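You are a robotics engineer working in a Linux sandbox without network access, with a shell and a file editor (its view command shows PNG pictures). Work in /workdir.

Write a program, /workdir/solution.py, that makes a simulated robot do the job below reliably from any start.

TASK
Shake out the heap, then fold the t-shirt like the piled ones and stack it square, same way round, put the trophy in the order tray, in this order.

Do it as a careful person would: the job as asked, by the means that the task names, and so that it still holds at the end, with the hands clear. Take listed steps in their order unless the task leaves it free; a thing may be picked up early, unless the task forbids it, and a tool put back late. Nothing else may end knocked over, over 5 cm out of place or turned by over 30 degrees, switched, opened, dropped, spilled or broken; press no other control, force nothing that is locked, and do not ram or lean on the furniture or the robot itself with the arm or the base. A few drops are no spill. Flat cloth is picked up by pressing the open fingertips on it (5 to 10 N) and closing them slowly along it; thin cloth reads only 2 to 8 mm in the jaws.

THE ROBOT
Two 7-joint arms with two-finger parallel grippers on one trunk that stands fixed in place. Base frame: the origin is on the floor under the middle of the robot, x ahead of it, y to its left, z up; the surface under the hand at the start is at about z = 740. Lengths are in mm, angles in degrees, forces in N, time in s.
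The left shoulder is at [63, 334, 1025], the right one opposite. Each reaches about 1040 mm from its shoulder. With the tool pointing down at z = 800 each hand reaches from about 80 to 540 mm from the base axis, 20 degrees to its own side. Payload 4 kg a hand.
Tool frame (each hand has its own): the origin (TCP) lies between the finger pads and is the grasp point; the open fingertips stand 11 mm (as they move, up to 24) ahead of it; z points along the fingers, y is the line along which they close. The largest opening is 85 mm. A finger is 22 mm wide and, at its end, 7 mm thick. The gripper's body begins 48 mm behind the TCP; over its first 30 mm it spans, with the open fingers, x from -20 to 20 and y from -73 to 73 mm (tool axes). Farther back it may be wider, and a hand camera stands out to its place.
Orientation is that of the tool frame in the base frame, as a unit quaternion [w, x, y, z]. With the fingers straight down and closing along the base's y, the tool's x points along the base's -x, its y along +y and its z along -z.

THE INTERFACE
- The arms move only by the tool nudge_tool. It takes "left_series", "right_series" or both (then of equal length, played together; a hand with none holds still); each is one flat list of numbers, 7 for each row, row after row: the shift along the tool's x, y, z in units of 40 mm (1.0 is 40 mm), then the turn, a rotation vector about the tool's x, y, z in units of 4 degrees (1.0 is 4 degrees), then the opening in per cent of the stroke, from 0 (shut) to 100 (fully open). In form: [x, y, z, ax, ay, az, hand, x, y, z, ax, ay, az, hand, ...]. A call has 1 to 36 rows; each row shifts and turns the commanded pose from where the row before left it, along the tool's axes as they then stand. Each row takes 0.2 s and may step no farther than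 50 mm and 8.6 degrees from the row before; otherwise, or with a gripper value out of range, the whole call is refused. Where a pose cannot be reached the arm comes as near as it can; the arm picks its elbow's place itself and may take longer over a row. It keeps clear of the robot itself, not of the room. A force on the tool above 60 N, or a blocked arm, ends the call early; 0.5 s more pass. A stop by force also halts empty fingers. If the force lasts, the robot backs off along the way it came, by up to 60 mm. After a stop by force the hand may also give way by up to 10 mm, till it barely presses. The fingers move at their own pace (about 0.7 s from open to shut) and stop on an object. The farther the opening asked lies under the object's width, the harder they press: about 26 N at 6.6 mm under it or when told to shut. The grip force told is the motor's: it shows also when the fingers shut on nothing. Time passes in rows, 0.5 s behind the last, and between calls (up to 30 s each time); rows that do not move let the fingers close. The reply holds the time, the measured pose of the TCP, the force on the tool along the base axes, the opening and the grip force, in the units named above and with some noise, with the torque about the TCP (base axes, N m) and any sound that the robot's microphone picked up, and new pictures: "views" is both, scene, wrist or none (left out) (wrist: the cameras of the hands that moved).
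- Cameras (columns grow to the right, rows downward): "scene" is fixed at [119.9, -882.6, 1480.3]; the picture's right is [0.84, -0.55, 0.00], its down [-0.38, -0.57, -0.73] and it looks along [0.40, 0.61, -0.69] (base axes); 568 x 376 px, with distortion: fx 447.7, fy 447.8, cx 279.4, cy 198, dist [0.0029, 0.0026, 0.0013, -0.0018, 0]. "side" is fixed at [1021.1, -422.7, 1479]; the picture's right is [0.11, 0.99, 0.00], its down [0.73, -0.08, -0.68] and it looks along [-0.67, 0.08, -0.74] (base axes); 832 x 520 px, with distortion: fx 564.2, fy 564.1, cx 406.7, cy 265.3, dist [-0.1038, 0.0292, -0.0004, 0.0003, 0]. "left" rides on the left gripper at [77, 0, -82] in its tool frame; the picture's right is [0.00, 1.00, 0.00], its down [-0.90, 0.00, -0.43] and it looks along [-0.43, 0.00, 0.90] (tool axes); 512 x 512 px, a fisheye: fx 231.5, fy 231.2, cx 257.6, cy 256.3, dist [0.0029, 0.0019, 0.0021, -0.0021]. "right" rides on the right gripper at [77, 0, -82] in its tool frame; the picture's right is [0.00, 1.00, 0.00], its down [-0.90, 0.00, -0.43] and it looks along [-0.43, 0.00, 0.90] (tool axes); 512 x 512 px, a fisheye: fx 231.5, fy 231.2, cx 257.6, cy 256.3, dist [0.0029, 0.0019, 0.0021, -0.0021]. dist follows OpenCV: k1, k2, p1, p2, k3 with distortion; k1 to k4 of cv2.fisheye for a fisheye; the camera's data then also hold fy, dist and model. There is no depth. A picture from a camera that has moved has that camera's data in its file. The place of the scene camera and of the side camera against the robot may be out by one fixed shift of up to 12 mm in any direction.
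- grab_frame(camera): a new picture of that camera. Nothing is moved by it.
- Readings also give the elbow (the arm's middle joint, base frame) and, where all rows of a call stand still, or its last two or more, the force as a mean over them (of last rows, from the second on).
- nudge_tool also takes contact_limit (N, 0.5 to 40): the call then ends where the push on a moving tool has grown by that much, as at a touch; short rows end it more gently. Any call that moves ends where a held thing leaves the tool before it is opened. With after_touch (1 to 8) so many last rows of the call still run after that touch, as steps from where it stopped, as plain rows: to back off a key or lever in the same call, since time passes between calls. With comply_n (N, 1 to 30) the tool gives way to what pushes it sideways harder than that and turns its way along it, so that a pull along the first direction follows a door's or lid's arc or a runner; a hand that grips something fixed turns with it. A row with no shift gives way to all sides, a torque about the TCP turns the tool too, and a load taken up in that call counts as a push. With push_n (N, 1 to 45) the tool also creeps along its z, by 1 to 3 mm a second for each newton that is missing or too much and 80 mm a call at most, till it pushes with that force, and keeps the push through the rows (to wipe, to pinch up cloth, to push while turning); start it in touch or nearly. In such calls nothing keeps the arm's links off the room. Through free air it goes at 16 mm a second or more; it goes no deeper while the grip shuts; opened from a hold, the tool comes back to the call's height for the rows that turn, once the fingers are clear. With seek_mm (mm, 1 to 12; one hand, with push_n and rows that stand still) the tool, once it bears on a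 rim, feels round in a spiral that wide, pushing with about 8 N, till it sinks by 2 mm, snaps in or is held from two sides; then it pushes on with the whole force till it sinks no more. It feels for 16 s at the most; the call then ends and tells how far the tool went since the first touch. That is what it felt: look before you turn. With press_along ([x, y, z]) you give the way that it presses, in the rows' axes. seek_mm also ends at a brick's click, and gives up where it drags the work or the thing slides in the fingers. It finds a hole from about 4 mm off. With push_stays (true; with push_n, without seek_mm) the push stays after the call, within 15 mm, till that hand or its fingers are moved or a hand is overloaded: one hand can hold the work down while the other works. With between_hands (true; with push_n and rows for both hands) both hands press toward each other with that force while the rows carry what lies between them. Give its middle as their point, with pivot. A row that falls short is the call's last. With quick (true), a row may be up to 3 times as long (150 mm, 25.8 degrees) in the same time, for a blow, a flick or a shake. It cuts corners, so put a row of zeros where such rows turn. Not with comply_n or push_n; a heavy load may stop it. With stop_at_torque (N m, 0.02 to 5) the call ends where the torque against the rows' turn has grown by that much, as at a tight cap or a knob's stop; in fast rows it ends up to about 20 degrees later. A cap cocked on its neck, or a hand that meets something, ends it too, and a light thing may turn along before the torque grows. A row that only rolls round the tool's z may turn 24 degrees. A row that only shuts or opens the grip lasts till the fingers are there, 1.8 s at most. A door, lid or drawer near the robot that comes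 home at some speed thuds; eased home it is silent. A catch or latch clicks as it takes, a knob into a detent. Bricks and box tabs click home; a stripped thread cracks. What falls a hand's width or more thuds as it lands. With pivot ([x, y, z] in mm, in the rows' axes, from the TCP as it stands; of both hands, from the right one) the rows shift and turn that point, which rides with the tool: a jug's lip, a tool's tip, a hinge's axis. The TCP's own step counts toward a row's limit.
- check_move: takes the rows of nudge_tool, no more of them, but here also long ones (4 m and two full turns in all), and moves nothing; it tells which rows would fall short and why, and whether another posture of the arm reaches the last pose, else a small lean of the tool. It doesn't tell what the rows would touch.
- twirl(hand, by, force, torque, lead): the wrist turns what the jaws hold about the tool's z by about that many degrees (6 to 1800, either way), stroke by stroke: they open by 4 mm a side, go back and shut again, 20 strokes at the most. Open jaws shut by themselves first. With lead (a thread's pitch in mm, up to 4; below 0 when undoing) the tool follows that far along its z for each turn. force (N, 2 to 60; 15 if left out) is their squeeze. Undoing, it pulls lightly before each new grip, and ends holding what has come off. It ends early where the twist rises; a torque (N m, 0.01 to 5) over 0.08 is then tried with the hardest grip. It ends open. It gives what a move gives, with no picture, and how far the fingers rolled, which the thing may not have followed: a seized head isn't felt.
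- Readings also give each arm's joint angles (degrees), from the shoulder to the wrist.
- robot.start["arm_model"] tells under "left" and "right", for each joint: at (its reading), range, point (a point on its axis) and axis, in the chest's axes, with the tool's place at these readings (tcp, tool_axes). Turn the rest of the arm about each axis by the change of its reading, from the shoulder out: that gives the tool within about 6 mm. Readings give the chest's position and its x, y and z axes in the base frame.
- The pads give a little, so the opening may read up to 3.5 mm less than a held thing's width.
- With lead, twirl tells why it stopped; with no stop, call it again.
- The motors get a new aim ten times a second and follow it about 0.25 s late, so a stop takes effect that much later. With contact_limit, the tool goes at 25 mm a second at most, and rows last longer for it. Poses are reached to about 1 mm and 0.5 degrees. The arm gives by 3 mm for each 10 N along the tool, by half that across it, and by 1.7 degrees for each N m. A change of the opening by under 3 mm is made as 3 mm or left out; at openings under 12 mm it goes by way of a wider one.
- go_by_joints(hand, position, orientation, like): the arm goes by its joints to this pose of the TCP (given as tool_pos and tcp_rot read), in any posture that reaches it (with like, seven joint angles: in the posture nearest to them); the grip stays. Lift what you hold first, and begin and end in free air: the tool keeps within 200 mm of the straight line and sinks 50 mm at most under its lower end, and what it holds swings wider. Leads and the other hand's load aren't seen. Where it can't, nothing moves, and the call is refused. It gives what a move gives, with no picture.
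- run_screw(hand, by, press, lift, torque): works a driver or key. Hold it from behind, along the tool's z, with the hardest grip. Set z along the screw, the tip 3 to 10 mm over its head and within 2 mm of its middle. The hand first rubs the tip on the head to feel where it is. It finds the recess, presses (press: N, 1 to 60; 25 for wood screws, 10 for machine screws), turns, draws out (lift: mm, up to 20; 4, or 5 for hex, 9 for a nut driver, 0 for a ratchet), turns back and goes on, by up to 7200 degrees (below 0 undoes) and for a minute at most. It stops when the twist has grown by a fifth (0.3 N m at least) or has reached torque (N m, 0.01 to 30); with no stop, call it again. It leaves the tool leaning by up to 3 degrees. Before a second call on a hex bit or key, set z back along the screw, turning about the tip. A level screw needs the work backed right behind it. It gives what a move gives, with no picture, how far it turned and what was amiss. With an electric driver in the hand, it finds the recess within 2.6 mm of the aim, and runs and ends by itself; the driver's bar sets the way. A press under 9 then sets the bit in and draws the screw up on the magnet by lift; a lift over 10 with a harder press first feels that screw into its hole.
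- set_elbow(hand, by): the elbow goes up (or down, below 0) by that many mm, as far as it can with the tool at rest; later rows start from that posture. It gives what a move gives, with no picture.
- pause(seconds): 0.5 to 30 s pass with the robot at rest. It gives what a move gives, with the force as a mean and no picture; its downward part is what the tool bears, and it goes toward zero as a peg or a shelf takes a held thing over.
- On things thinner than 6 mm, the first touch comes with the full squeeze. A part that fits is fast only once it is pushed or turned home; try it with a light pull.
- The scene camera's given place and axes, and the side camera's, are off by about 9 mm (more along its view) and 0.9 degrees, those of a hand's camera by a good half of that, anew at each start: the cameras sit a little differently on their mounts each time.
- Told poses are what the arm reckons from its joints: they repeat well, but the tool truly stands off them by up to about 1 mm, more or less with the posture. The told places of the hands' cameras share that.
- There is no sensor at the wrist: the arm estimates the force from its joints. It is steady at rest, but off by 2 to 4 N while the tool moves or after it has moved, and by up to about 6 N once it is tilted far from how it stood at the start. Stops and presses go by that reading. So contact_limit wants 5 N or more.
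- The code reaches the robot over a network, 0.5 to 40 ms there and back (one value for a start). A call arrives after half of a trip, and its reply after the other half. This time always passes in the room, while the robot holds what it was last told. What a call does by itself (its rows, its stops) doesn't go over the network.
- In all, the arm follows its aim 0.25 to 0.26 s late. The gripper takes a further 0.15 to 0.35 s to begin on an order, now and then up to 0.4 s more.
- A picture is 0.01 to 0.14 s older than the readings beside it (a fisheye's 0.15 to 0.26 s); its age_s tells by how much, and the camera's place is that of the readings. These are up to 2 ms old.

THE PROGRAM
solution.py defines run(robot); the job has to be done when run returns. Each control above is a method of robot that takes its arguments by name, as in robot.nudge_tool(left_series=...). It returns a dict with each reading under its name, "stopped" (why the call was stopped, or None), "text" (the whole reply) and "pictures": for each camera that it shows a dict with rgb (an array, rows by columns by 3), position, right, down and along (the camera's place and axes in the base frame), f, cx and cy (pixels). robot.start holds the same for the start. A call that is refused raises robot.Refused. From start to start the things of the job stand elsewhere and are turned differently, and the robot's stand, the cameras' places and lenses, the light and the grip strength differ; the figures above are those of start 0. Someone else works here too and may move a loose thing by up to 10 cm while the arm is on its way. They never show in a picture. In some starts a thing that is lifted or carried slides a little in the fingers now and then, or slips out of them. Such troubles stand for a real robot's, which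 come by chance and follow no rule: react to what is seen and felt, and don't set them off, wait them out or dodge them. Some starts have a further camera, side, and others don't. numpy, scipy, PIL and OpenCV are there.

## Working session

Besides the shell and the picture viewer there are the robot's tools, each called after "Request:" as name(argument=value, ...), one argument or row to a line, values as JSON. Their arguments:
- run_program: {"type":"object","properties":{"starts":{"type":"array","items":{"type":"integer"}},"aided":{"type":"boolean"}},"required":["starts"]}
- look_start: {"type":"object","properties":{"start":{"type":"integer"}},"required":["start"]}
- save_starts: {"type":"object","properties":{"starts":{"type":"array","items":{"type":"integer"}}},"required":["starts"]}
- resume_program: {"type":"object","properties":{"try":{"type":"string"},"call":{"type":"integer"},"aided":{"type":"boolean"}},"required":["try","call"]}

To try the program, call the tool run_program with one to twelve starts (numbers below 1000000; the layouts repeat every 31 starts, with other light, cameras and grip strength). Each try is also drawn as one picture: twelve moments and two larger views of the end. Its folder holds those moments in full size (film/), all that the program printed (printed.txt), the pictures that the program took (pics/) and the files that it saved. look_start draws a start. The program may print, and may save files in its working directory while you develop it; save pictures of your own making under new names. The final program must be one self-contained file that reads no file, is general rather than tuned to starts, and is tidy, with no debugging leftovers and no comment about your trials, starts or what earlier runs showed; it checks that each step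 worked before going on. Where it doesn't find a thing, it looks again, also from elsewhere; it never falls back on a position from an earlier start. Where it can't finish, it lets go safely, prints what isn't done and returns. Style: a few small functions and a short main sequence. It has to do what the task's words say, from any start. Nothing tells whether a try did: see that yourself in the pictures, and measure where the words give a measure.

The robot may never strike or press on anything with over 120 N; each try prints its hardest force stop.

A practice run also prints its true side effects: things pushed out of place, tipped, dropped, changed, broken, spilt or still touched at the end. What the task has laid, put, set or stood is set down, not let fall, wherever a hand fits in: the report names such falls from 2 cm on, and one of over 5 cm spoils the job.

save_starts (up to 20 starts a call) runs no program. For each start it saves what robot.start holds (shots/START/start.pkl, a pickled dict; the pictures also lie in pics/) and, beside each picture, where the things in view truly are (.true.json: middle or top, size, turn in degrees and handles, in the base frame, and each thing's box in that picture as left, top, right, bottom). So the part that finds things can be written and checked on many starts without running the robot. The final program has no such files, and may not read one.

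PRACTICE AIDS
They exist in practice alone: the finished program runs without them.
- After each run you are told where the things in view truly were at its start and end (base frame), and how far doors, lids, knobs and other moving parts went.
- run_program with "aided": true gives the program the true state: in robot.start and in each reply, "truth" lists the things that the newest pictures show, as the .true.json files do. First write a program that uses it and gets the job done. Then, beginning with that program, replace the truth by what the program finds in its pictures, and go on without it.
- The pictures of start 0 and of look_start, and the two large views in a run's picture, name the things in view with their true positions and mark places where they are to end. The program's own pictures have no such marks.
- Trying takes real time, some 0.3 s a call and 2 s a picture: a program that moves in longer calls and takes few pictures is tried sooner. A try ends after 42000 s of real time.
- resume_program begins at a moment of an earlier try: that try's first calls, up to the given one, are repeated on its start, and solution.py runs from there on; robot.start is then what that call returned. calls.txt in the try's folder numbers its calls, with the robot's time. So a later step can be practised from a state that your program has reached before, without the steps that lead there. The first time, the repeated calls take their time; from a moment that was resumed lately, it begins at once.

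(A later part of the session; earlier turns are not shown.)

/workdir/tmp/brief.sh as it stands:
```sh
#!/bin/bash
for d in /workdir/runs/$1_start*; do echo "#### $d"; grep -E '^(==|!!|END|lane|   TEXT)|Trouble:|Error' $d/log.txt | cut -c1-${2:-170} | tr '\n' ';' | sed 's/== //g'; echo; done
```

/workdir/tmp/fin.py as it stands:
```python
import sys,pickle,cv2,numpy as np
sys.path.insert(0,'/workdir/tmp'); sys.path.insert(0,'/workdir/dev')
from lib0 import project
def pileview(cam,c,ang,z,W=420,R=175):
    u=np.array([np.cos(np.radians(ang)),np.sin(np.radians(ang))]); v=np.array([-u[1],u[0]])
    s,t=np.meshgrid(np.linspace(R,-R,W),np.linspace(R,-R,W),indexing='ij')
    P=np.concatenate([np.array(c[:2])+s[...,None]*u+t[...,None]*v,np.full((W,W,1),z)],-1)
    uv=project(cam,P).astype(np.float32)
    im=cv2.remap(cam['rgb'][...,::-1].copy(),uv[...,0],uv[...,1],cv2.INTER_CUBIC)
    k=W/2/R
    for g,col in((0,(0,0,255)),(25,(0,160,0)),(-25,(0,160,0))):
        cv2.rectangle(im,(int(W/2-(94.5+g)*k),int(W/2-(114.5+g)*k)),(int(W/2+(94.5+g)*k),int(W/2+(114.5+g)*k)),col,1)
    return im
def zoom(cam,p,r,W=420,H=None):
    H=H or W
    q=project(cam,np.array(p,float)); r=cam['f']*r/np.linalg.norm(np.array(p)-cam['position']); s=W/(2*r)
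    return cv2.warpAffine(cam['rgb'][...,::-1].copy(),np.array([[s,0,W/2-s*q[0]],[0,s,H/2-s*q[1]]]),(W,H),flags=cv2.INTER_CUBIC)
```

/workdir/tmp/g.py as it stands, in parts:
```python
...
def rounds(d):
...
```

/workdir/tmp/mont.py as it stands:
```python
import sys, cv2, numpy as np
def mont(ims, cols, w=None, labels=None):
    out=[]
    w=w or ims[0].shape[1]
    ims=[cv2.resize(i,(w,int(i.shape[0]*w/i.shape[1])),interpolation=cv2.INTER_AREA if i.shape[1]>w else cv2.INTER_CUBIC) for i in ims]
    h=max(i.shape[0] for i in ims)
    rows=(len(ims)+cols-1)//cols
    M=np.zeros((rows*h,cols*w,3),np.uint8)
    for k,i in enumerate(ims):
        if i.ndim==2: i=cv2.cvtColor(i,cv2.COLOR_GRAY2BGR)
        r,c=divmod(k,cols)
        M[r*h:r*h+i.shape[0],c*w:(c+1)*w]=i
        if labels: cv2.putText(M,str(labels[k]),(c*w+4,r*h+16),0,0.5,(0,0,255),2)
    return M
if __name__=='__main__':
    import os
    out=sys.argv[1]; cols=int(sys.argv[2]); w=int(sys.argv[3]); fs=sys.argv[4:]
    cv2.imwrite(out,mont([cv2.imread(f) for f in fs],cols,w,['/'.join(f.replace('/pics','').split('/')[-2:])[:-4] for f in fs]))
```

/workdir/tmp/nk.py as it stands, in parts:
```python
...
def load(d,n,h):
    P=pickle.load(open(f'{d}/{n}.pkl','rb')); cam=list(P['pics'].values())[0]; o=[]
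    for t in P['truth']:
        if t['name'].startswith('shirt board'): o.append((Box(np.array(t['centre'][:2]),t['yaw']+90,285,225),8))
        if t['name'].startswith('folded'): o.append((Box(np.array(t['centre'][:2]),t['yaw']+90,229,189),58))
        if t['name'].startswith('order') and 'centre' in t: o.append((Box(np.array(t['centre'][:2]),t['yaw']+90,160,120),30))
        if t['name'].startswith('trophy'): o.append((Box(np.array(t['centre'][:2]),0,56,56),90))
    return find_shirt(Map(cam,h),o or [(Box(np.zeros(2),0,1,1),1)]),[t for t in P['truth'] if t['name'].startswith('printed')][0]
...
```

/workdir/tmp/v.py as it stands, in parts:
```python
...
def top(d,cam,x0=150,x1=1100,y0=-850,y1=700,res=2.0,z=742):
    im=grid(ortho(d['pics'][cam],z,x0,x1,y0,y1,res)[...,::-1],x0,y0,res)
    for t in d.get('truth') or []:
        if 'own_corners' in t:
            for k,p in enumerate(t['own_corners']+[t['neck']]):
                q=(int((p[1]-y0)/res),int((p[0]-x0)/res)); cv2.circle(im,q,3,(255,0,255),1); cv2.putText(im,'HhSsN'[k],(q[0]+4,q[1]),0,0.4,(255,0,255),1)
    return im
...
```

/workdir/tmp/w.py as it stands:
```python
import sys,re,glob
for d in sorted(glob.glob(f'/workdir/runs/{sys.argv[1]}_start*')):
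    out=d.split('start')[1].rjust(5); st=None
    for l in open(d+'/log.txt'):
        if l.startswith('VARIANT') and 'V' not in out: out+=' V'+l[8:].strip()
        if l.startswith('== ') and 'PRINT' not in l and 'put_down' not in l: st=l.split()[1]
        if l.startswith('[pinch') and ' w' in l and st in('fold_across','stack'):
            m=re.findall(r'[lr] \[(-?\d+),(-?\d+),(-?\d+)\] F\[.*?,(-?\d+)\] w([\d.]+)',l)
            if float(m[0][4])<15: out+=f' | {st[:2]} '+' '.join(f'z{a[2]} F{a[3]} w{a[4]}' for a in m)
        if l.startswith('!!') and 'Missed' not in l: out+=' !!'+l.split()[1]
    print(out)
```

```bash
cd /workdir && tmp/brief.sh 038 120 | sed 's/fold_side \(-\?1\) \([0-9]*\)\.[0-9]*/fs\1 \2/g; s/shift {[^}]*}//; s/!! find_shirt[^;]*;//g' ; python3 tmp/cs.py 038; python3 tmp/w.py 038; python3 tmp/nk2.py 038; grep -c shoulder runs/038*/log.txt | tr '\n' ' '; for d in runs/038*; do echo $d $(grep shoulder $d/log.txt); done; python3 tmp/g.py 038 5 380 pile
```

```text
#### /workdir/runs/038_start103
lane [608. -90.] collar_x 386.0 left_end 60 ;spread 24;hang_by_hem False;fs-1 322;fs1 322;fold_across;stack;check_stack;take_trophy;near_tray;END OK;
#### /workdir/runs/038_start104
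lane [ 552. -151.] collar_x 330.0 left_end -1 shift {'left': array([  1.,   1., -15.]), 'right': array([  6.,   0., -10.;spread 24;hang_by_hem True;fs-1 317;fs1 317;fold_across;stack;check_stack;take_trophy;near_tray;END OK;
#### /workdir/runs/038_start106
lane [ 552. -181.] collar_x 330.0 left_end -31 shift {'left': array([ -1.,   2., -10.]), 'right': array([-5., -4.,  8.]);spread 24;hang_by_hem False;fs-1 325;fs1 325;fold_across;stack;check_stack;take_trophy;near_tray;END OK;
#### /workdir/runs/038_start107
lane [562. -88.] collar_x 340.0 left_end 62 ;spread 24;hang_by_hem False;fs-1 320;fs1 320;fold_across;stack;check_stack;take_trophy;near_tray;END OK;
#### /workdir/runs/038_start108
lane [ 552. -150.] collar_x 330.0 left_end 0 ;spread 24;fetch;spread 24;hang_by_hem False;fs-1 327;fs1 327;fold_across;stack;check_stack;take_trophy;near_tray;END OK;
#### /workdir/runs/038_start109
lane [ 558. -191.] collar_x 336.0 left_end -41 shift {'left': array([  1.,  -2., -14.]), 'right': array([ 6.,  2., -4.]);spread 24;hang_by_hem False;fs-1 326;fs1 326;fold_across;!! fold_across Missed('a pinch caught too little cloth');put_down;PRINT Trying again: a pinch caught too little cloth;fold_across;!! fold_across Missed('a pinch caught too little cloth');put_down;PRINT Trying again: a pinch caught too little cloth;fold_across;!! fold_across Missed('a pinch caught too little cloth');put_down;PRINT Trying again: a pinch caught too little cloth;fold_across;!! fold_across Missed('a pinch caught too little cloth');put_down;put_down;PRINT Trying again: a pinch caught too little cloth;spread 35;spread 24;!! spread Missed('a pinch caught too little cloth');put_down;spread 35;spread 24;spread 24;spread 24;hang_by_hem True;hang_by_hem False;fs-1 312;fs1 312;!! fold_side Missed('a pinch caught too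 little cloth');put_down;PRINT Trying again: a pinch caught too little cloth;fs1 312;!! fold_side Missed('a pinch caught too little cloth');put_down;PRINT Trying again: a pinch caught too little cloth;fs1 312;fold_across;!! fold_across Missed('a pinch caught too little cloth');put_down;PRINT Trying again: a pinch caught too little cloth;fold_across;!! fold_across Missed('a pinch caught too little cloth');put_down;PRINT Trying again: a pinch caught too little cloth;fold_across;stack;check_stack;take_trophy;near_tray;END OK;
#### /workdir/runs/038_start110
lane [560. -90.] collar_x 338.0 left_end 60 ;spread 24;hang_by_hem False;fs-1 316;fs1 316;fold_across;stack;check_stack;take_trophy;near_tray;END OK;
#### /workdir/runs/038_start111
lane [ 552. -107.] collar_x 330.0 left_end 43 ;spread 24;hang_by_hem True;fs-1 320;fs1 320;fold_across;stack;check_stack;!! check_stack Trouble('the shirt does not lie square on the pile');put_down;PRINT Trying again: the shirt does not lie square on the pile;draw_off_pile;put_down;spread 24;spread 24;hang_by_hem False;hang_by_hem False;spread 24;hang_by_hem False;hang_by_hem True;spread 24;spread 24;spread 24;put_down;PRINT Not done: fold and stack the t-shirt; put the trophy in the order tray (the shirt did not come to lie flat);END OK;
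#### /workdir/runs/038_start112
lane [552. -90.] collar_x 330.0 left_end 60 ;spread 24;hang_by_hem True;fs-1 315;fs1 315;fold_across;stack;check_stack;take_trophy;near_tray;END OK;
#### /workdir/runs/038_start113
lane [ 552. -103.] collar_x 330.0 left_end 47 ;spread 24;hang_by_hem True;fs-1 318;fs1 318;fold_across;stack;check_stack;take_trophy;near_tray;END OK;
#### /workdir/runs/038_start115
lane [ 556. -122.] collar_x 334.0 left_end 28 ;spread 24;hang_by_hem False;fs-1 322;fs1 322;fold_across;stack;check_stack;!! check_stack Trouble('the shirt does not lie square on the pile');put_down;PRINT Trying again: the shirt does not lie square on the pile;draw_off_pile;put_down;spread 24;spread 24;hang_by_hem False;hang_by_hem False;spread 24;hang_by_hem False;hang_by_hem True;spread 24;hang_by_hem False;fs-1 325;fs1 325;fold_across;stack;check_stack;take_trophy;near_tray;END OK;
#### /workdir/runs/038_start116
lane [ 552. -102.] collar_x 330.0 left_end 43 ;spread 24;hang_by_hem False;fs-1 327;fs1 327;fold_across;stack;check_stack;take_trophy;near_tray;END OK;
038_start103 [29.  3.]  -0.1 sil [-124. -106.] [134. 110.] neck [116.  -1.] -5 own [97. 46.] [ 82. -50.] [ 51. -55.] [21.  9.] top 40 0.27
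038_start104 [-1.  9.]   2.7 sil [-122. -105.] [134. 104.] neck [102.   4.] 3 own [91. 29.] [ 84. -32.] [ -5. -74.] [13. -8.] top 39 0.27
038_start106 [16. -2.]  -3.4 sil [-123. -106.] [136.  99.] neck [108. -12.] 1 own [90. 50.] [ 83. -30.] [-10. -49.] [11. 30.] top 42 0.26
038_start107 [17. -4.]  -1.7 sil [-122. -105.] [135. 105.] neck [106. -12.] 1 own [81. 50.] [ 77. -27.] [ 37. -79.] [11. 59.] top 34 0.29
038_start108 [11.  9.]   1.1 sil [-122. -103.] [134. 105.] neck [106.   3.] 1 own [93. 38.] [65. -8.] [ 15. -39.] [22. 57.] top 36 0.26
038_start109 [ 5. -0.]  -0.8 sil [-123. -108.] [136. 107.] neck [108.  15.] 9 own [111.  70.] [ 83. -78.] [ 25. -81.] [25. -2.] top 40 0.27
038_start110 [13. -4.]   0.0 sil [-121. -103.] [134. 112.] neck [104.  -3.] 1 own [86. 70.] [ 82. -23.] [ -0. -55.] [21.  9.] top 38 0.28
038_start111 [ 9. 18.]   1.5 sil [-124. -113.] [137. 107.] neck [115.  15.] -1 own [89. 33.] [ 87. -60.] [ 38. -91.] [24. -9.] top 39 0.29
038_start112 [3. 5.]   0.3 sil [-122. -105.] [136. 114.] neck [105.  -0.] 1 own [86. 35.] [ 87. -11.] [  1. -53.] [40. 21.] top 37 0.28
038_start113 [-8.  6.]  -4.3 sil [-127. -110.] [135. 104.] neck [93.  1.] 12 own [104.  18.] [ 67. -11.] [-12. -86.] [ 12. -13.] top 38 0.27
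038_start115 [ 4. 14.]   6.7 sil [-123. -105.] [136. 126.] neck [98. 27.] 3 own [88. 63.] [102. -20.] [ 26. -75.] [-3. 16.] top 33 0.27
038_start115 [5. 1.]  -1.2 sil [-121. -105.] [136. 103.] neck [103.  -4.] 10 own [111.  46.] [ 91. -13.] [ 22. -37.] [42. 37.] top 36 0.26
038_start116 [18. -3.]  -0.7 sil [-121. -104.] [133. 101.] neck [112.  -7.] 0 own [96. 56.] [ 83. -17.] [ 14. -56.] [10. 47.] top 37 0.27
  103 | fo z9 F8 w2.4 z6 F8 w2.4 | st z12 F7 w4.8 z11 F6 w6.0
  104 | fo z9 F9 w4.1 z6 F8 w4.1 | st z10 F6 w7.1 z15 F4 w6.0
  106 | fo z8 F8 w2.0 z6 F8 w4.7 | st z16 F5 w4.7 z9 F7 w8.2
  107 | fo z7 F8 w2.4 z6 F8 w6.0 | st z12 F4 w6.4 z10 F6 w7.6
  108 !!find_shirt !!find_shirt | fo z9 F8 w2.9 z7 F7 w2.5 | st z12 F5 w7.6 z12 F7 w7.2
  109 | fo z9 F6 w0.0 z6 F8 w4.9 | fo z10 F7 w0.0 z7 F8 w6.4 | fo z10 F6 w0.0 z7 F8 w6.7 | fo z10 F7 w0.0 z7 F8 w5.2 | fo z8 F6 w0.0 z8 F7 w0.3 | fo z8 F7 w1.7 z9 F8 w0.0 | fo z10 F8 w3.2 z8 F7 w8.1 | st z14 F7 w6.1 z14 F4 w4.1
  110 | fo z8 F7 w3.0 z6 F8 w4.4 | st z9 F6 w6.7 z7 F8 w6.7
  111 | fo z8 F8 w3.2 z7 F9 w3.8 | st z12 F6 w7.0 z13 F5 w4.5 !!check_stack !!find_shirt !!find_shirt !!find_shirt !!find_shirt
  112 | fo z8 F8 w3.2 z6 F8 w3.6 | st z12 F7 w6.8 z12 F7 w7.2
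  113 | fo z8 F6 w4.0 z6 F7 w5.2 | st z14 F5 w6.8 z8 F11 w7.6
  115 | fo z8 F6 w2.3 z6 F9 w5.9 | st z10 F5 w7.9 z11 F6 w5.9 !!check_stack !!find_shirt !!find_shirt !!find_shirt !!find_shirt | fo z9 F7 w2.9 z7 F7 w4.0 | st z10 F7 w7.2 z12 F6 w7.2
  116 | fo z8 F8 w3.6 z8 F8 w3.6 | st z14 F4 w6.0 z12 F7 w7.2
038_start103 
   R (c92) 10 3 5 -0 | L (c94) 15 3 4 -1 | fold_a a1.5 436x181 sh[91,-90] mid 164 end 146 sk-1 nk-4 | stack a0.8 220x179 sh[89,-89] mid 176 end 170 sk1 nk-3 => [118.  -3.] pile a-21 y366
038_start104 
   R (c91) 15 6 2 -2 | L (c93) 11 -2 -2 -0 | fold_a a5.3 437x193 sh[96,-94] mid 170 end 141 sk5 nk-4 | stack a4.2 226x192 sh[96,-93] mid 192 end 177 sk-7 nk-3 => [106.  -3.] pile a-4 y209
038_start106 
   R (c90) 12 5 1 -1 | L (c93) 9 -1 4 -0 | fold_a a-0.8 431x177 sh[89,-89] mid 166 end 148 sk0 nk-8 | stack a-4.4 216x180 sh[89,-89] mid 180 end 173 sk-1 nk-8 => [108. -14.] pile a-12 y182
038_start107 
   R (c91) 9 1 -2 -1 | L (c93) 8 -3 1 -2 | fold_a a0.2 422x176 sh[88,-88] mid 162 end 144 sk-4 nk-6 | stack a-0.5 210x178 sh[89,-89] mid 174 end 168 sk-1 nk-6 => [113.  -9.] pile a30 y318
038_start108 
   R (c96) -1 -3 | L (c90) 7 1 1 1 | fold_a a2.9 432x175 sh[88,-88] mid 158 end 138 sk4 nk-3 | stack a1.6 216x177 sh[88,-88] mid 172 end 166 sk-9 nk-3 => [108.   1.] pile a-0 y177
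038_start109 
   R (c93) 8 6 1 -1 | L (c92) 8 4 3 -5 | fold_a a-1.3 431x184 sh[92,-92] mid 165 end 149 sk3 nk-1 | fold_a a-3.0 428x182 sh[91,-90] mid 169 end 147 sk6 nk-0 | fold_a a-4.3 429x183 sh[91,-90] mid 169 end 147 sk10 nk1 | fold_a a-5.1 429x183 sh[91,-90] mid 169 end 144 sk13 nk1 
   R (c93) 3 1 | L (c91) | L (c90) | L (c90) 13 12 1 -2 | fold_a a4.7 442x178 sh[89,-88] mid 170 end 109 sk44 nk6 | fold_a a4.8 428x179 sh[90,-87] mid 175 end 112 sk42 nk5 | fold_a a3.9 418x178 sh[89,-87] mid 175 end 142 sk31 nk5 | stack a2.1 209x180 sh[88,-89] mid 180 end 173 sk-2 nk2 => [101.  28.] pile a-4 y164
038_start110 
   R (c90) 3 4 | L (c92) 6 -4 | fold_a a0.2 428x184 sh[92,-92] mid 174 end 150 sk0 nk-7 | stack a-1.3 210x185 sh[92,-93] mid 183 end 182 sk-4 nk-8 => [106.  -7.] pile a15 y313
038_start111 
   R (merged) 8 5 0 -1 | L (merged) 15 7 3 -3 | fold_a a3.9 448x187 sh[92,-93] mid 167 end 140 sk12 nk7 | stack a3.9 215x187 sh[92,-94] mid 185 end 177 sk3 nk9 => [112.  24.] pile a16 y239
038_start112 
   R (c85) 7 1 -4 -1 | L (c99) 4 -5 | fold_a a2.8 433x186 sh[93,-93] mid 172 end 150 sk0 nk-4 | stack a2.0 218x188 sh[94,-94] mid 186 end 179 sk-2 nk-8 => [106.  -4.] pile a22 y315
038_start113 
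   R (c97) 10 -4 -4 -4 | L (c98) 17 2 0 -0 | fold_a a0.8 435x193 sh[97,-88] mid 170 end 134 sk21 nk9 | stack a-2.1 213x197 sh[98,-90] mid 196 end 177 sk-10 nk3 => [96. -1.] pile a-4 y254
038_start115 
   R (c92) 6 8 1 1 | L (c92) 11 -5 5 -5 | fold_a a1.4 437x180 sh[90,-89] mid 163 end 141 sk5 nk-1 | stack a1.6 221x180 sh[90,-87] mid 179 end 169 sk3 nk1 => [101.  24.] pile a19 y271 
   R (c92) 5 3 | L (c94) 6 -1 1 -1 | fold_a a1.2 435x183 sh[91,-91] mid 163 end 138 sk2 nk-1 | stack a-0.7 219x182 sh[91,-91] mid 180 end 172 sk-3 nk-0 => [103.  -8.] pile a18 y271
038_start116 
   R (merged) 7 2 -0 -1 | L (c94) 10 -5 4 -4 | fold_a a1.5 432x176 sh[88,-87] mid 166 end 144 sk-5 nk-2 | stack a0.8 216x180 sh[89,-90] mid 176 end 168 sk-8 nk-4 => [114. -10.] pile a16 y242
runs/038_start103/log.txt:2 runs/038_start104/log.txt:2 runs/038_start106/log.txt:2 runs/038_start107/log.txt:2 runs/038_start108/log.txt:2 runs/038_start109/log.txt:2 runs/038_start110/log.txt:2 runs/038_start111/log.txt:2 runs/038_start112/log.txt:2 runs/038_start113/log.txt:2 runs/038_start115/log.txt:4 runs/038_start116/log.txt:2 runs/038_start103 shoulder 106 shoulder 94
runs/038_start104 shoulder 85 shoulder 79
runs/038_start106 shoulder 85 shoulder 92
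runs/038_start107 shoulder 101 shoulder 93
runs/038_start108 shoulder 99 shoulder 85
runs/038_start109 shoulder 101 shoulder 72
runs/038_start110 shoulder 99 shoulder 87
runs/038_start111 shoulder 98 shoulder 74
runs/038_start112 shoulder 99 shoulder 86
runs/038_start113 shoulder 91 shoulder 79
runs/038_start115 shoulder 97 shoulder 84 shoulder 90 shoulder 92
runs/038_start116 shoulder 89 shoulder 93
```

View /workdir/tmp/a.jpg

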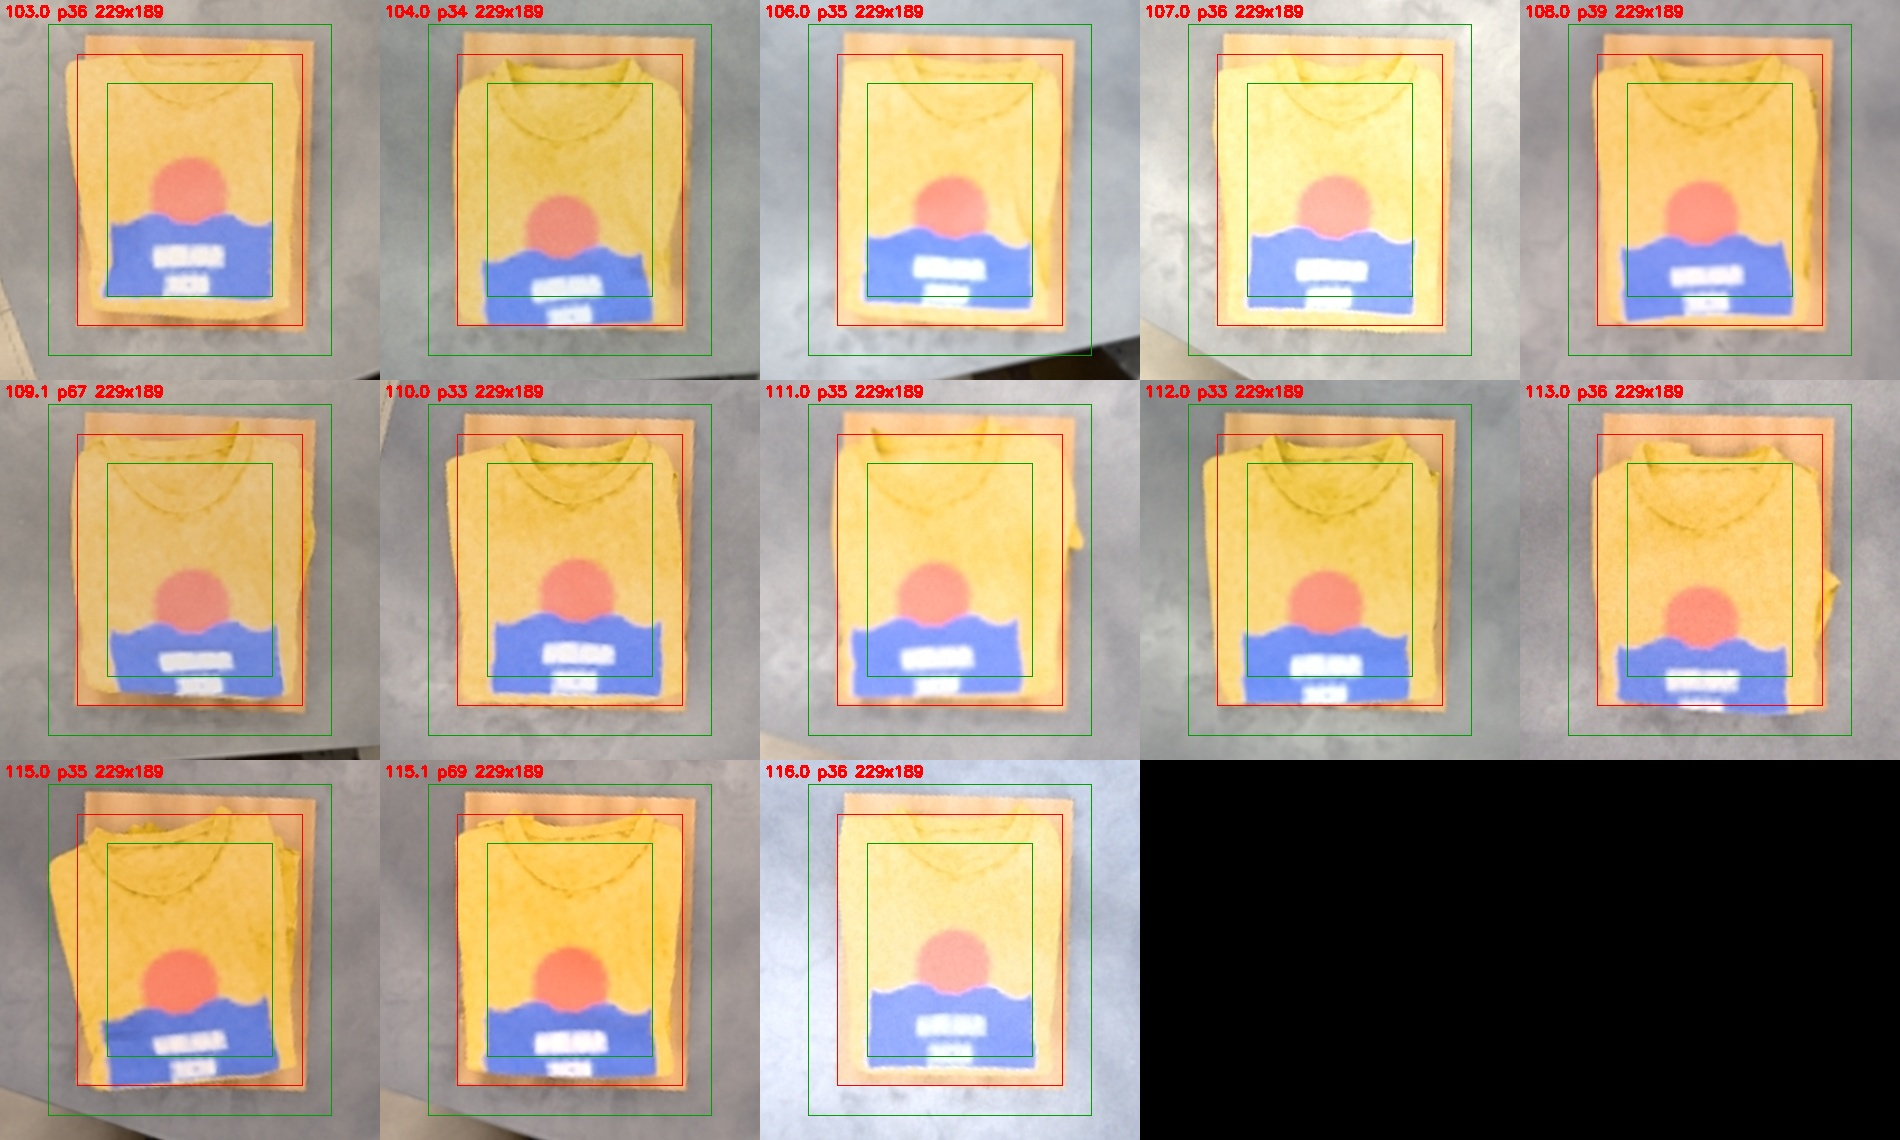

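```bash
cd /workdir && grep -B3 -A3 "stopped" runs/038_start113/log.txt | cut -c1-330; cat > tmp/slv.py <<'E'
import sys; sys.path.insert(0,'/workdir/tmp')
from g import *
ims=[];lab=[]
for a in sys.argv[1:]:
    run,s,k=a.split(':'); d=f'/workdir/runs/{run}_start{s}'; r=rounds(d)[int(k)]
    b=r['fold_across'][1]
    for kind in ('fsR','fsL','fold_across','stack'):
        n,_=r[kind]; P=pickle.load(open(f'{d}/{n}.pkl','rb'))
        im=top(P,list(P['pics'])[0],b[0]-235,b[0]+25,b[1]-(240 if kind=='fsR' else 150),b[1]+(20 if kind=='fsR' else 110),260/240,748 if kind=='fsR' else 758)[::-1,::-1].astype(np.float32)
        im=np.clip(im+2.0*(im-cv2.GaussianBlur(im,(0,0),8))-20,0,255).astype(np.uint8)
        ims.append(im.copy()); lab.append(f'{s} {kind}')
cv2.imwrite('/workdir/tmp/a.jpg',mont(ims,8,240,lab))
E
python3 tmp/slv.py 038:113:0 038:111:0 037:88:0 037:89:0 037:101:0 037:99:0 038:104:0 038:112:0 038:108:0 038:115:0
```

```text
<p25 right t=274.3 real=1541>
    find_shirt [561. -67.] area 108320.0 print 0.0 box [560. -44.] -0.2 444x328 {'centre': [549, -84, 747], 'top_z': 779, 'own_corners': [[761, 41, 756], [748, -105, 765], [440, -187, 759], [451, 105, 741]], 'neck': [350, -110, 744]}
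[pinch 7r] t=291.2 real=1562  | l [758,31,6] F[0,4,0] w27.6 J[25,73,10,31,-10,68,-20] | r [455,106,13] F[0,-2,-1] w28.4 J[85,52,38,112,51,-6,-99]
[pinch 5r] t=295.3 real=1625 stopped in row 4 (right hand): the force on the tool passed its limit at 60 N (the readings are from after the stop); the commanded pose is now the measured one | l [760,30,5] F[0,2,2] w2.8 J[25,73,9,30,-10,68,-20] | r [464,109,11] F[1,-2,2] w2.0 J[84,53,38,110,51,-6,-98]
[fold_side 12r] t=298.4 real=1675  | l [753,-89,22] F[-1,3,1] w2.8 J[33,73,10,31,-10,59,-28] | r [445,-92,21] F[1,0,-1] w2.0 J[79,52,58,139,48,-38,-76]
<p26 right t=299.4 real=1691>
    beyond 17
--
<p40 right t=448.6 real=2563>
    find_tray [ 573. -490.] 61.3 124x157 {'centre': [574.0, -487.0, 755.0], 'yaw': -119.0}
[set_down 2r] t=449.7 real=2564  | l [400,470,330] F[1,3,0] w85.2 J[-66,14,-56,88,12,84,10] | r [572,-489,101] F[0,-1,-2] w42.4 J[-39,48,-40,81,32,64,-6]
[set_down 2r] t=452.3 real=2567 stopped in row 2 (right hand): the force on the tool changed by as much as was asked; the commanded pose now lies on the row's line, as far along as the tool got | l [400,470,330] F[1,3,0] w85.2 J[-66,14,-56,88,12,84,10] | r [573,-489,59] F[1,-1,0] w42.4 J[-38,50,-37,84,34,58,-8]
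[grip 1r] t=454.1 real=2568  | l [400,470,330] F[1,3,0] w85.2 J[-66,14,-56,88,12,84,10] | r [573,-490,60] F[1,0,0] w85.2 J[-38,50,-37,84,34,58,-8]
[withdraw 5r] t=455.6 real=2570  | l [400,470,330] F[1,3,0] w85.2 J[-66,14,-56,88,12,84,10] | r [573,-564,180] F[1,0,-1] w85.2 J[-44,45,-41,68,29,76,6]
<p41 right t=458.3 real=2572>
```

View /workdir/tmp/a.jpg

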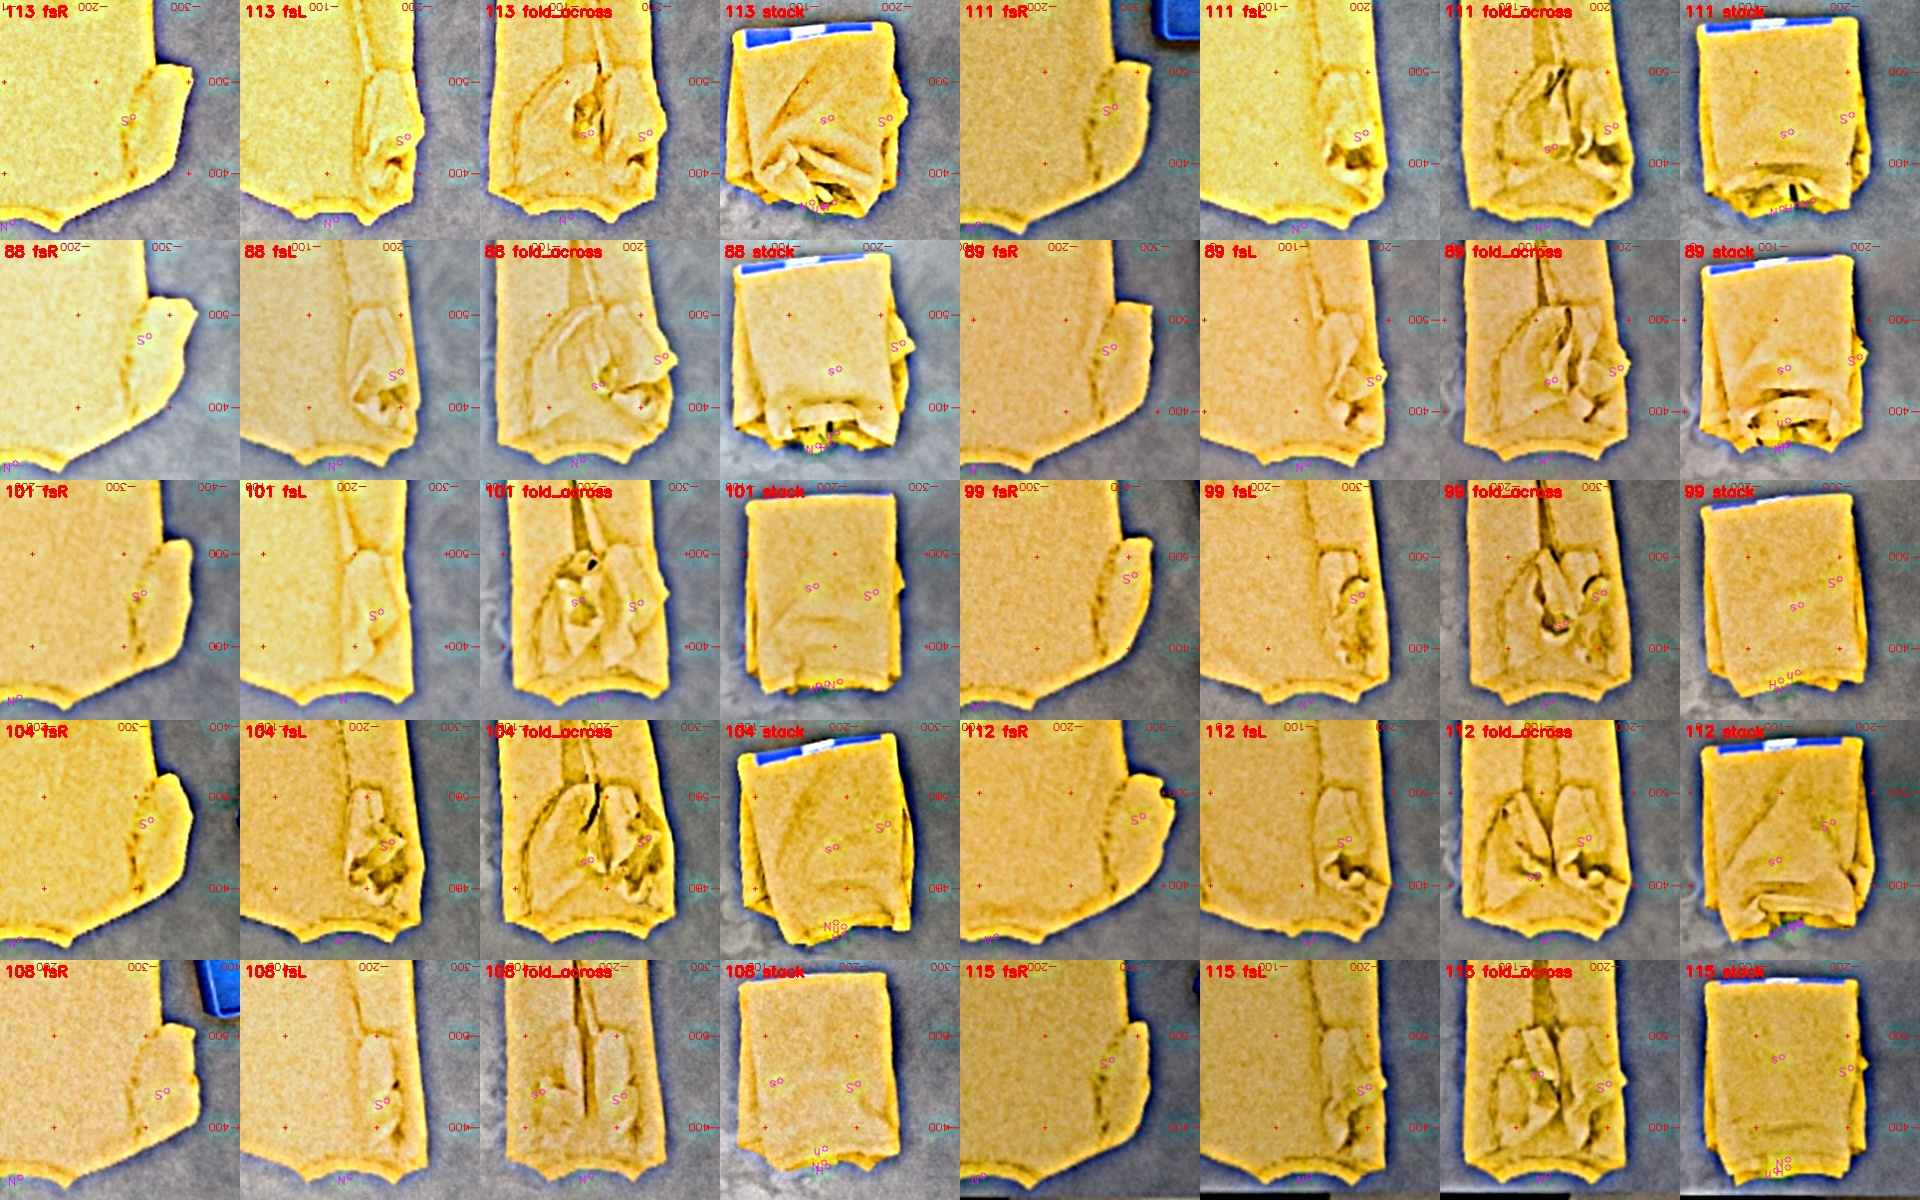

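```bash
cd /workdir && cat dev/res.py; ls dev; nproc; sed -n 1,5p runs/038_start113/calls.txt | cut -c1-200; for r in 038_start113 038_start111 038_start109 037_start88 037_start89 037_start101; do t=$(grep -A1 -m1 '== fold_across' runs/$r/log.txt | tail -1); echo $r $t; p=$(grep -B1 -m1 '== fold_across' runs/$r/log.txt | head -1 | cut -c1-40); echo $p; tt=$(echo $p | sed 's/.*t=\([0-9]*\)\..*/\1/'); grep -E " ($tt|$((tt+1)))(\.[0-9])? " runs/$r/calls.txt | cut -c1-80; done
```

```text
# ======== resume helpers
_q = [0]
def snap(arms, tag, cams=('side', 'scene')):
    pics, truth = {}, []
    for c in cams:
        try: r = arms.robot.grab_frame(camera=c)
        except Exception: continue
        pics[c] = dict(r['pictures'][c]); truth = r.get('truth') or truth
    _q[0] += 1
    pickle.dump({'pics': pics, 'truth': truth, 'tag': tag}, open(f'q{_q[0]:02d}.pkl', 'wb'))
    dlog(f'<q{_q[0]:02d} {tag}>', *[str({k: v for k, v in t.items() if k in ('own_corners', 'neck', 'top_z')}).replace('.0', '') for t in truth if t['name'].startswith('printed')])
def known(robot, pile, tray, trophy, shifts):
    arms = Arms(robot)
    for h in HANDS:
        arms.camera_shift[h] = np.array(shifts[h], float)
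        if arms.width(h) < 80: arms.goal[h][6] = 0.0 if arms.width(h) < 10 else arms.width(h) / 0.85
    table = Table.__new__(Table); table.arms = arms
    table.pile = Box(np.array(pile[:2], float), *pile[2:]); table.tray = Box(np.array(tray[:2], float), *tray[2:])
    table.trophy = Blob(None, None, np.array(trophy, float), 1400)
    table.collar_x = 330.0
    table.choose_lane()
    return arms, table
S85 = dict(pile=(482, 242, 15.1, 225, 190), tray=(545, -358, 15.4, 160, 120), trophy=(390, -393), shifts={'left': (-3, -1, 0), 'right': (-12, -2, 0)})
STAGE = [False]
_carry = Arms.carry
def _staged_carry(self, *ways, **o):
    if not STAGE[0]: return _carry(self, *ways, **o)
    name = traceback.extract_stack()[-2].name
    step = STAGE[0]
    for k in range(0, len(ways), step):
        _carry(self, *ways[k:k + step], **o)
        snap(self, f'{name} {k + step}', ('scene', 'side'))
Arms.carry = _staged_carry
def profile(arms, hand, xy, tag):
    """a low look from the side"""
    s = SIDE[hand]
    arms.park()
    arms.jump(hand, aim(np.array(xy) + [0, s * 140], 110, 180 - 90 * s, (0, -s * 35)))
    arms.reply = arms.robot.pause(seconds=0.5)
    snap(arms, tag, ('side', 'scene', hand))
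    arms.move({hand: aim(z=250)})
act.py
b1.py
b2.py
core.py
dry.py
e1.py
e2.py
e3.py
e4.py
e5.py
e6.py
e7.py
e8.py
lib0.py
log.py
r1.py
r2.py
r3.py
r4.py
r5.py
r6.py
res.py
x1.py
x2.py
2
1 8.1 s go_by_joints
2 16.4 s go_by_joints
3 17.4 s pause
4 17.5 s grab_frame
5 18.7 s go_by_joints
038_start113 <p30 right t=325.3 real=1853>
[withdraw 6r] t=310.1 real=1839 | l [78
128 310.1 s nudge_tool
038_start111 <p29 right t=300.5 real=1720>
[withdraw 6r] t=290.9 real=1711 | l [78
125 290.9 s nudge_tool
038_start109 <p31 right t=314.8 real=1753>
[withdraw 6r] t=301.3 real=1740 | l [79
131 301.3 s nudge_tool
037_start88 <p28 right t=317.9 real=2675>
[withdraw 6r] t=300.3 real=2658 | l [78
123 300.3 s nudge_tool
037_start89 <p25 right t=312.4 real=2912>
[withdraw 6r] t=296.9 real=2897 | l [78
115 296.9 s nudge_tool
037_start101 <p28 right t=304.4 real=2985>
[withdraw 6r] t=290.6 real=2971 | l [77
123 290.6 s nudge_tool
```

```bash
cd /workdir && cat tmp/seq.py; grep -n -A1 'draw_off' runs/038_start111/log.txt | head -3; grep -n '^<p' runs/038_start111/log.txt | sed -n '38,44p'; python3 tmp/seq.py 6 320 038_start111:40 038_start115:40
```

```text
# seq.py RUNDIR first cols W: every picture in which the shirt was sought, from that picture number on
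import sys,pickle,cv2,numpy as np
sys.path.insert(0,'/workdir/tmp'); sys.path.insert(0,'/workdir/dev')
from v import top
from mont import mont
cols,w=int(sys.argv[1]),int(sys.argv[2]); ims=[];lab=[]
for a in sys.argv[3:]:
    d,f,*e=a.split(':'); L=open(f'/workdir/runs/{d}/log.txt').read().split('\n'); pic=None
    for l in L:
        if l.startswith('<p'): pic=l[1:].split()[0]
        if l.startswith(('== spread','== hang','== fold_side -1')) and int(f)<=int(pic[1:])<=int((e or [999])[0]):
            P=pickle.load(open(f'/workdir/runs/{d}/{pic}.pkl','rb'))
            ims.append(top(P,list(P['pics'])[0],230,870,-430,210,640/w,748)[::-1,::-1].copy()); lab.append(f'{d[-2:]} {pic} {l[3:9]}{l[15:17]}')
cv2.imwrite('/workdir/tmp/a.jpg',mont(ims,cols,w,lab))
142:== draw_off_pile
143-[pinch 6r] t=452.7 real=2645  | l [406,220,73] F[1,2,0] w59.2 J[0,28,-24,119,19,36,-36] | r [400,-470,329] F[1,0,-1] w84.8 J[-54,11,-38,88,7,83,15]
--
138:<p38 right t=439.4 real=2630>
140:<p39 left t=446.6 real=2637>
152:<p40 left t=474.7 real=2860>
154:<p41 right t=482.1 real=2866>
156:<p42 right t=484.6 real=2869>
169:<p43 right t=535.0 real=3246>
182:<p44 right t=587.4 real=3542>
```

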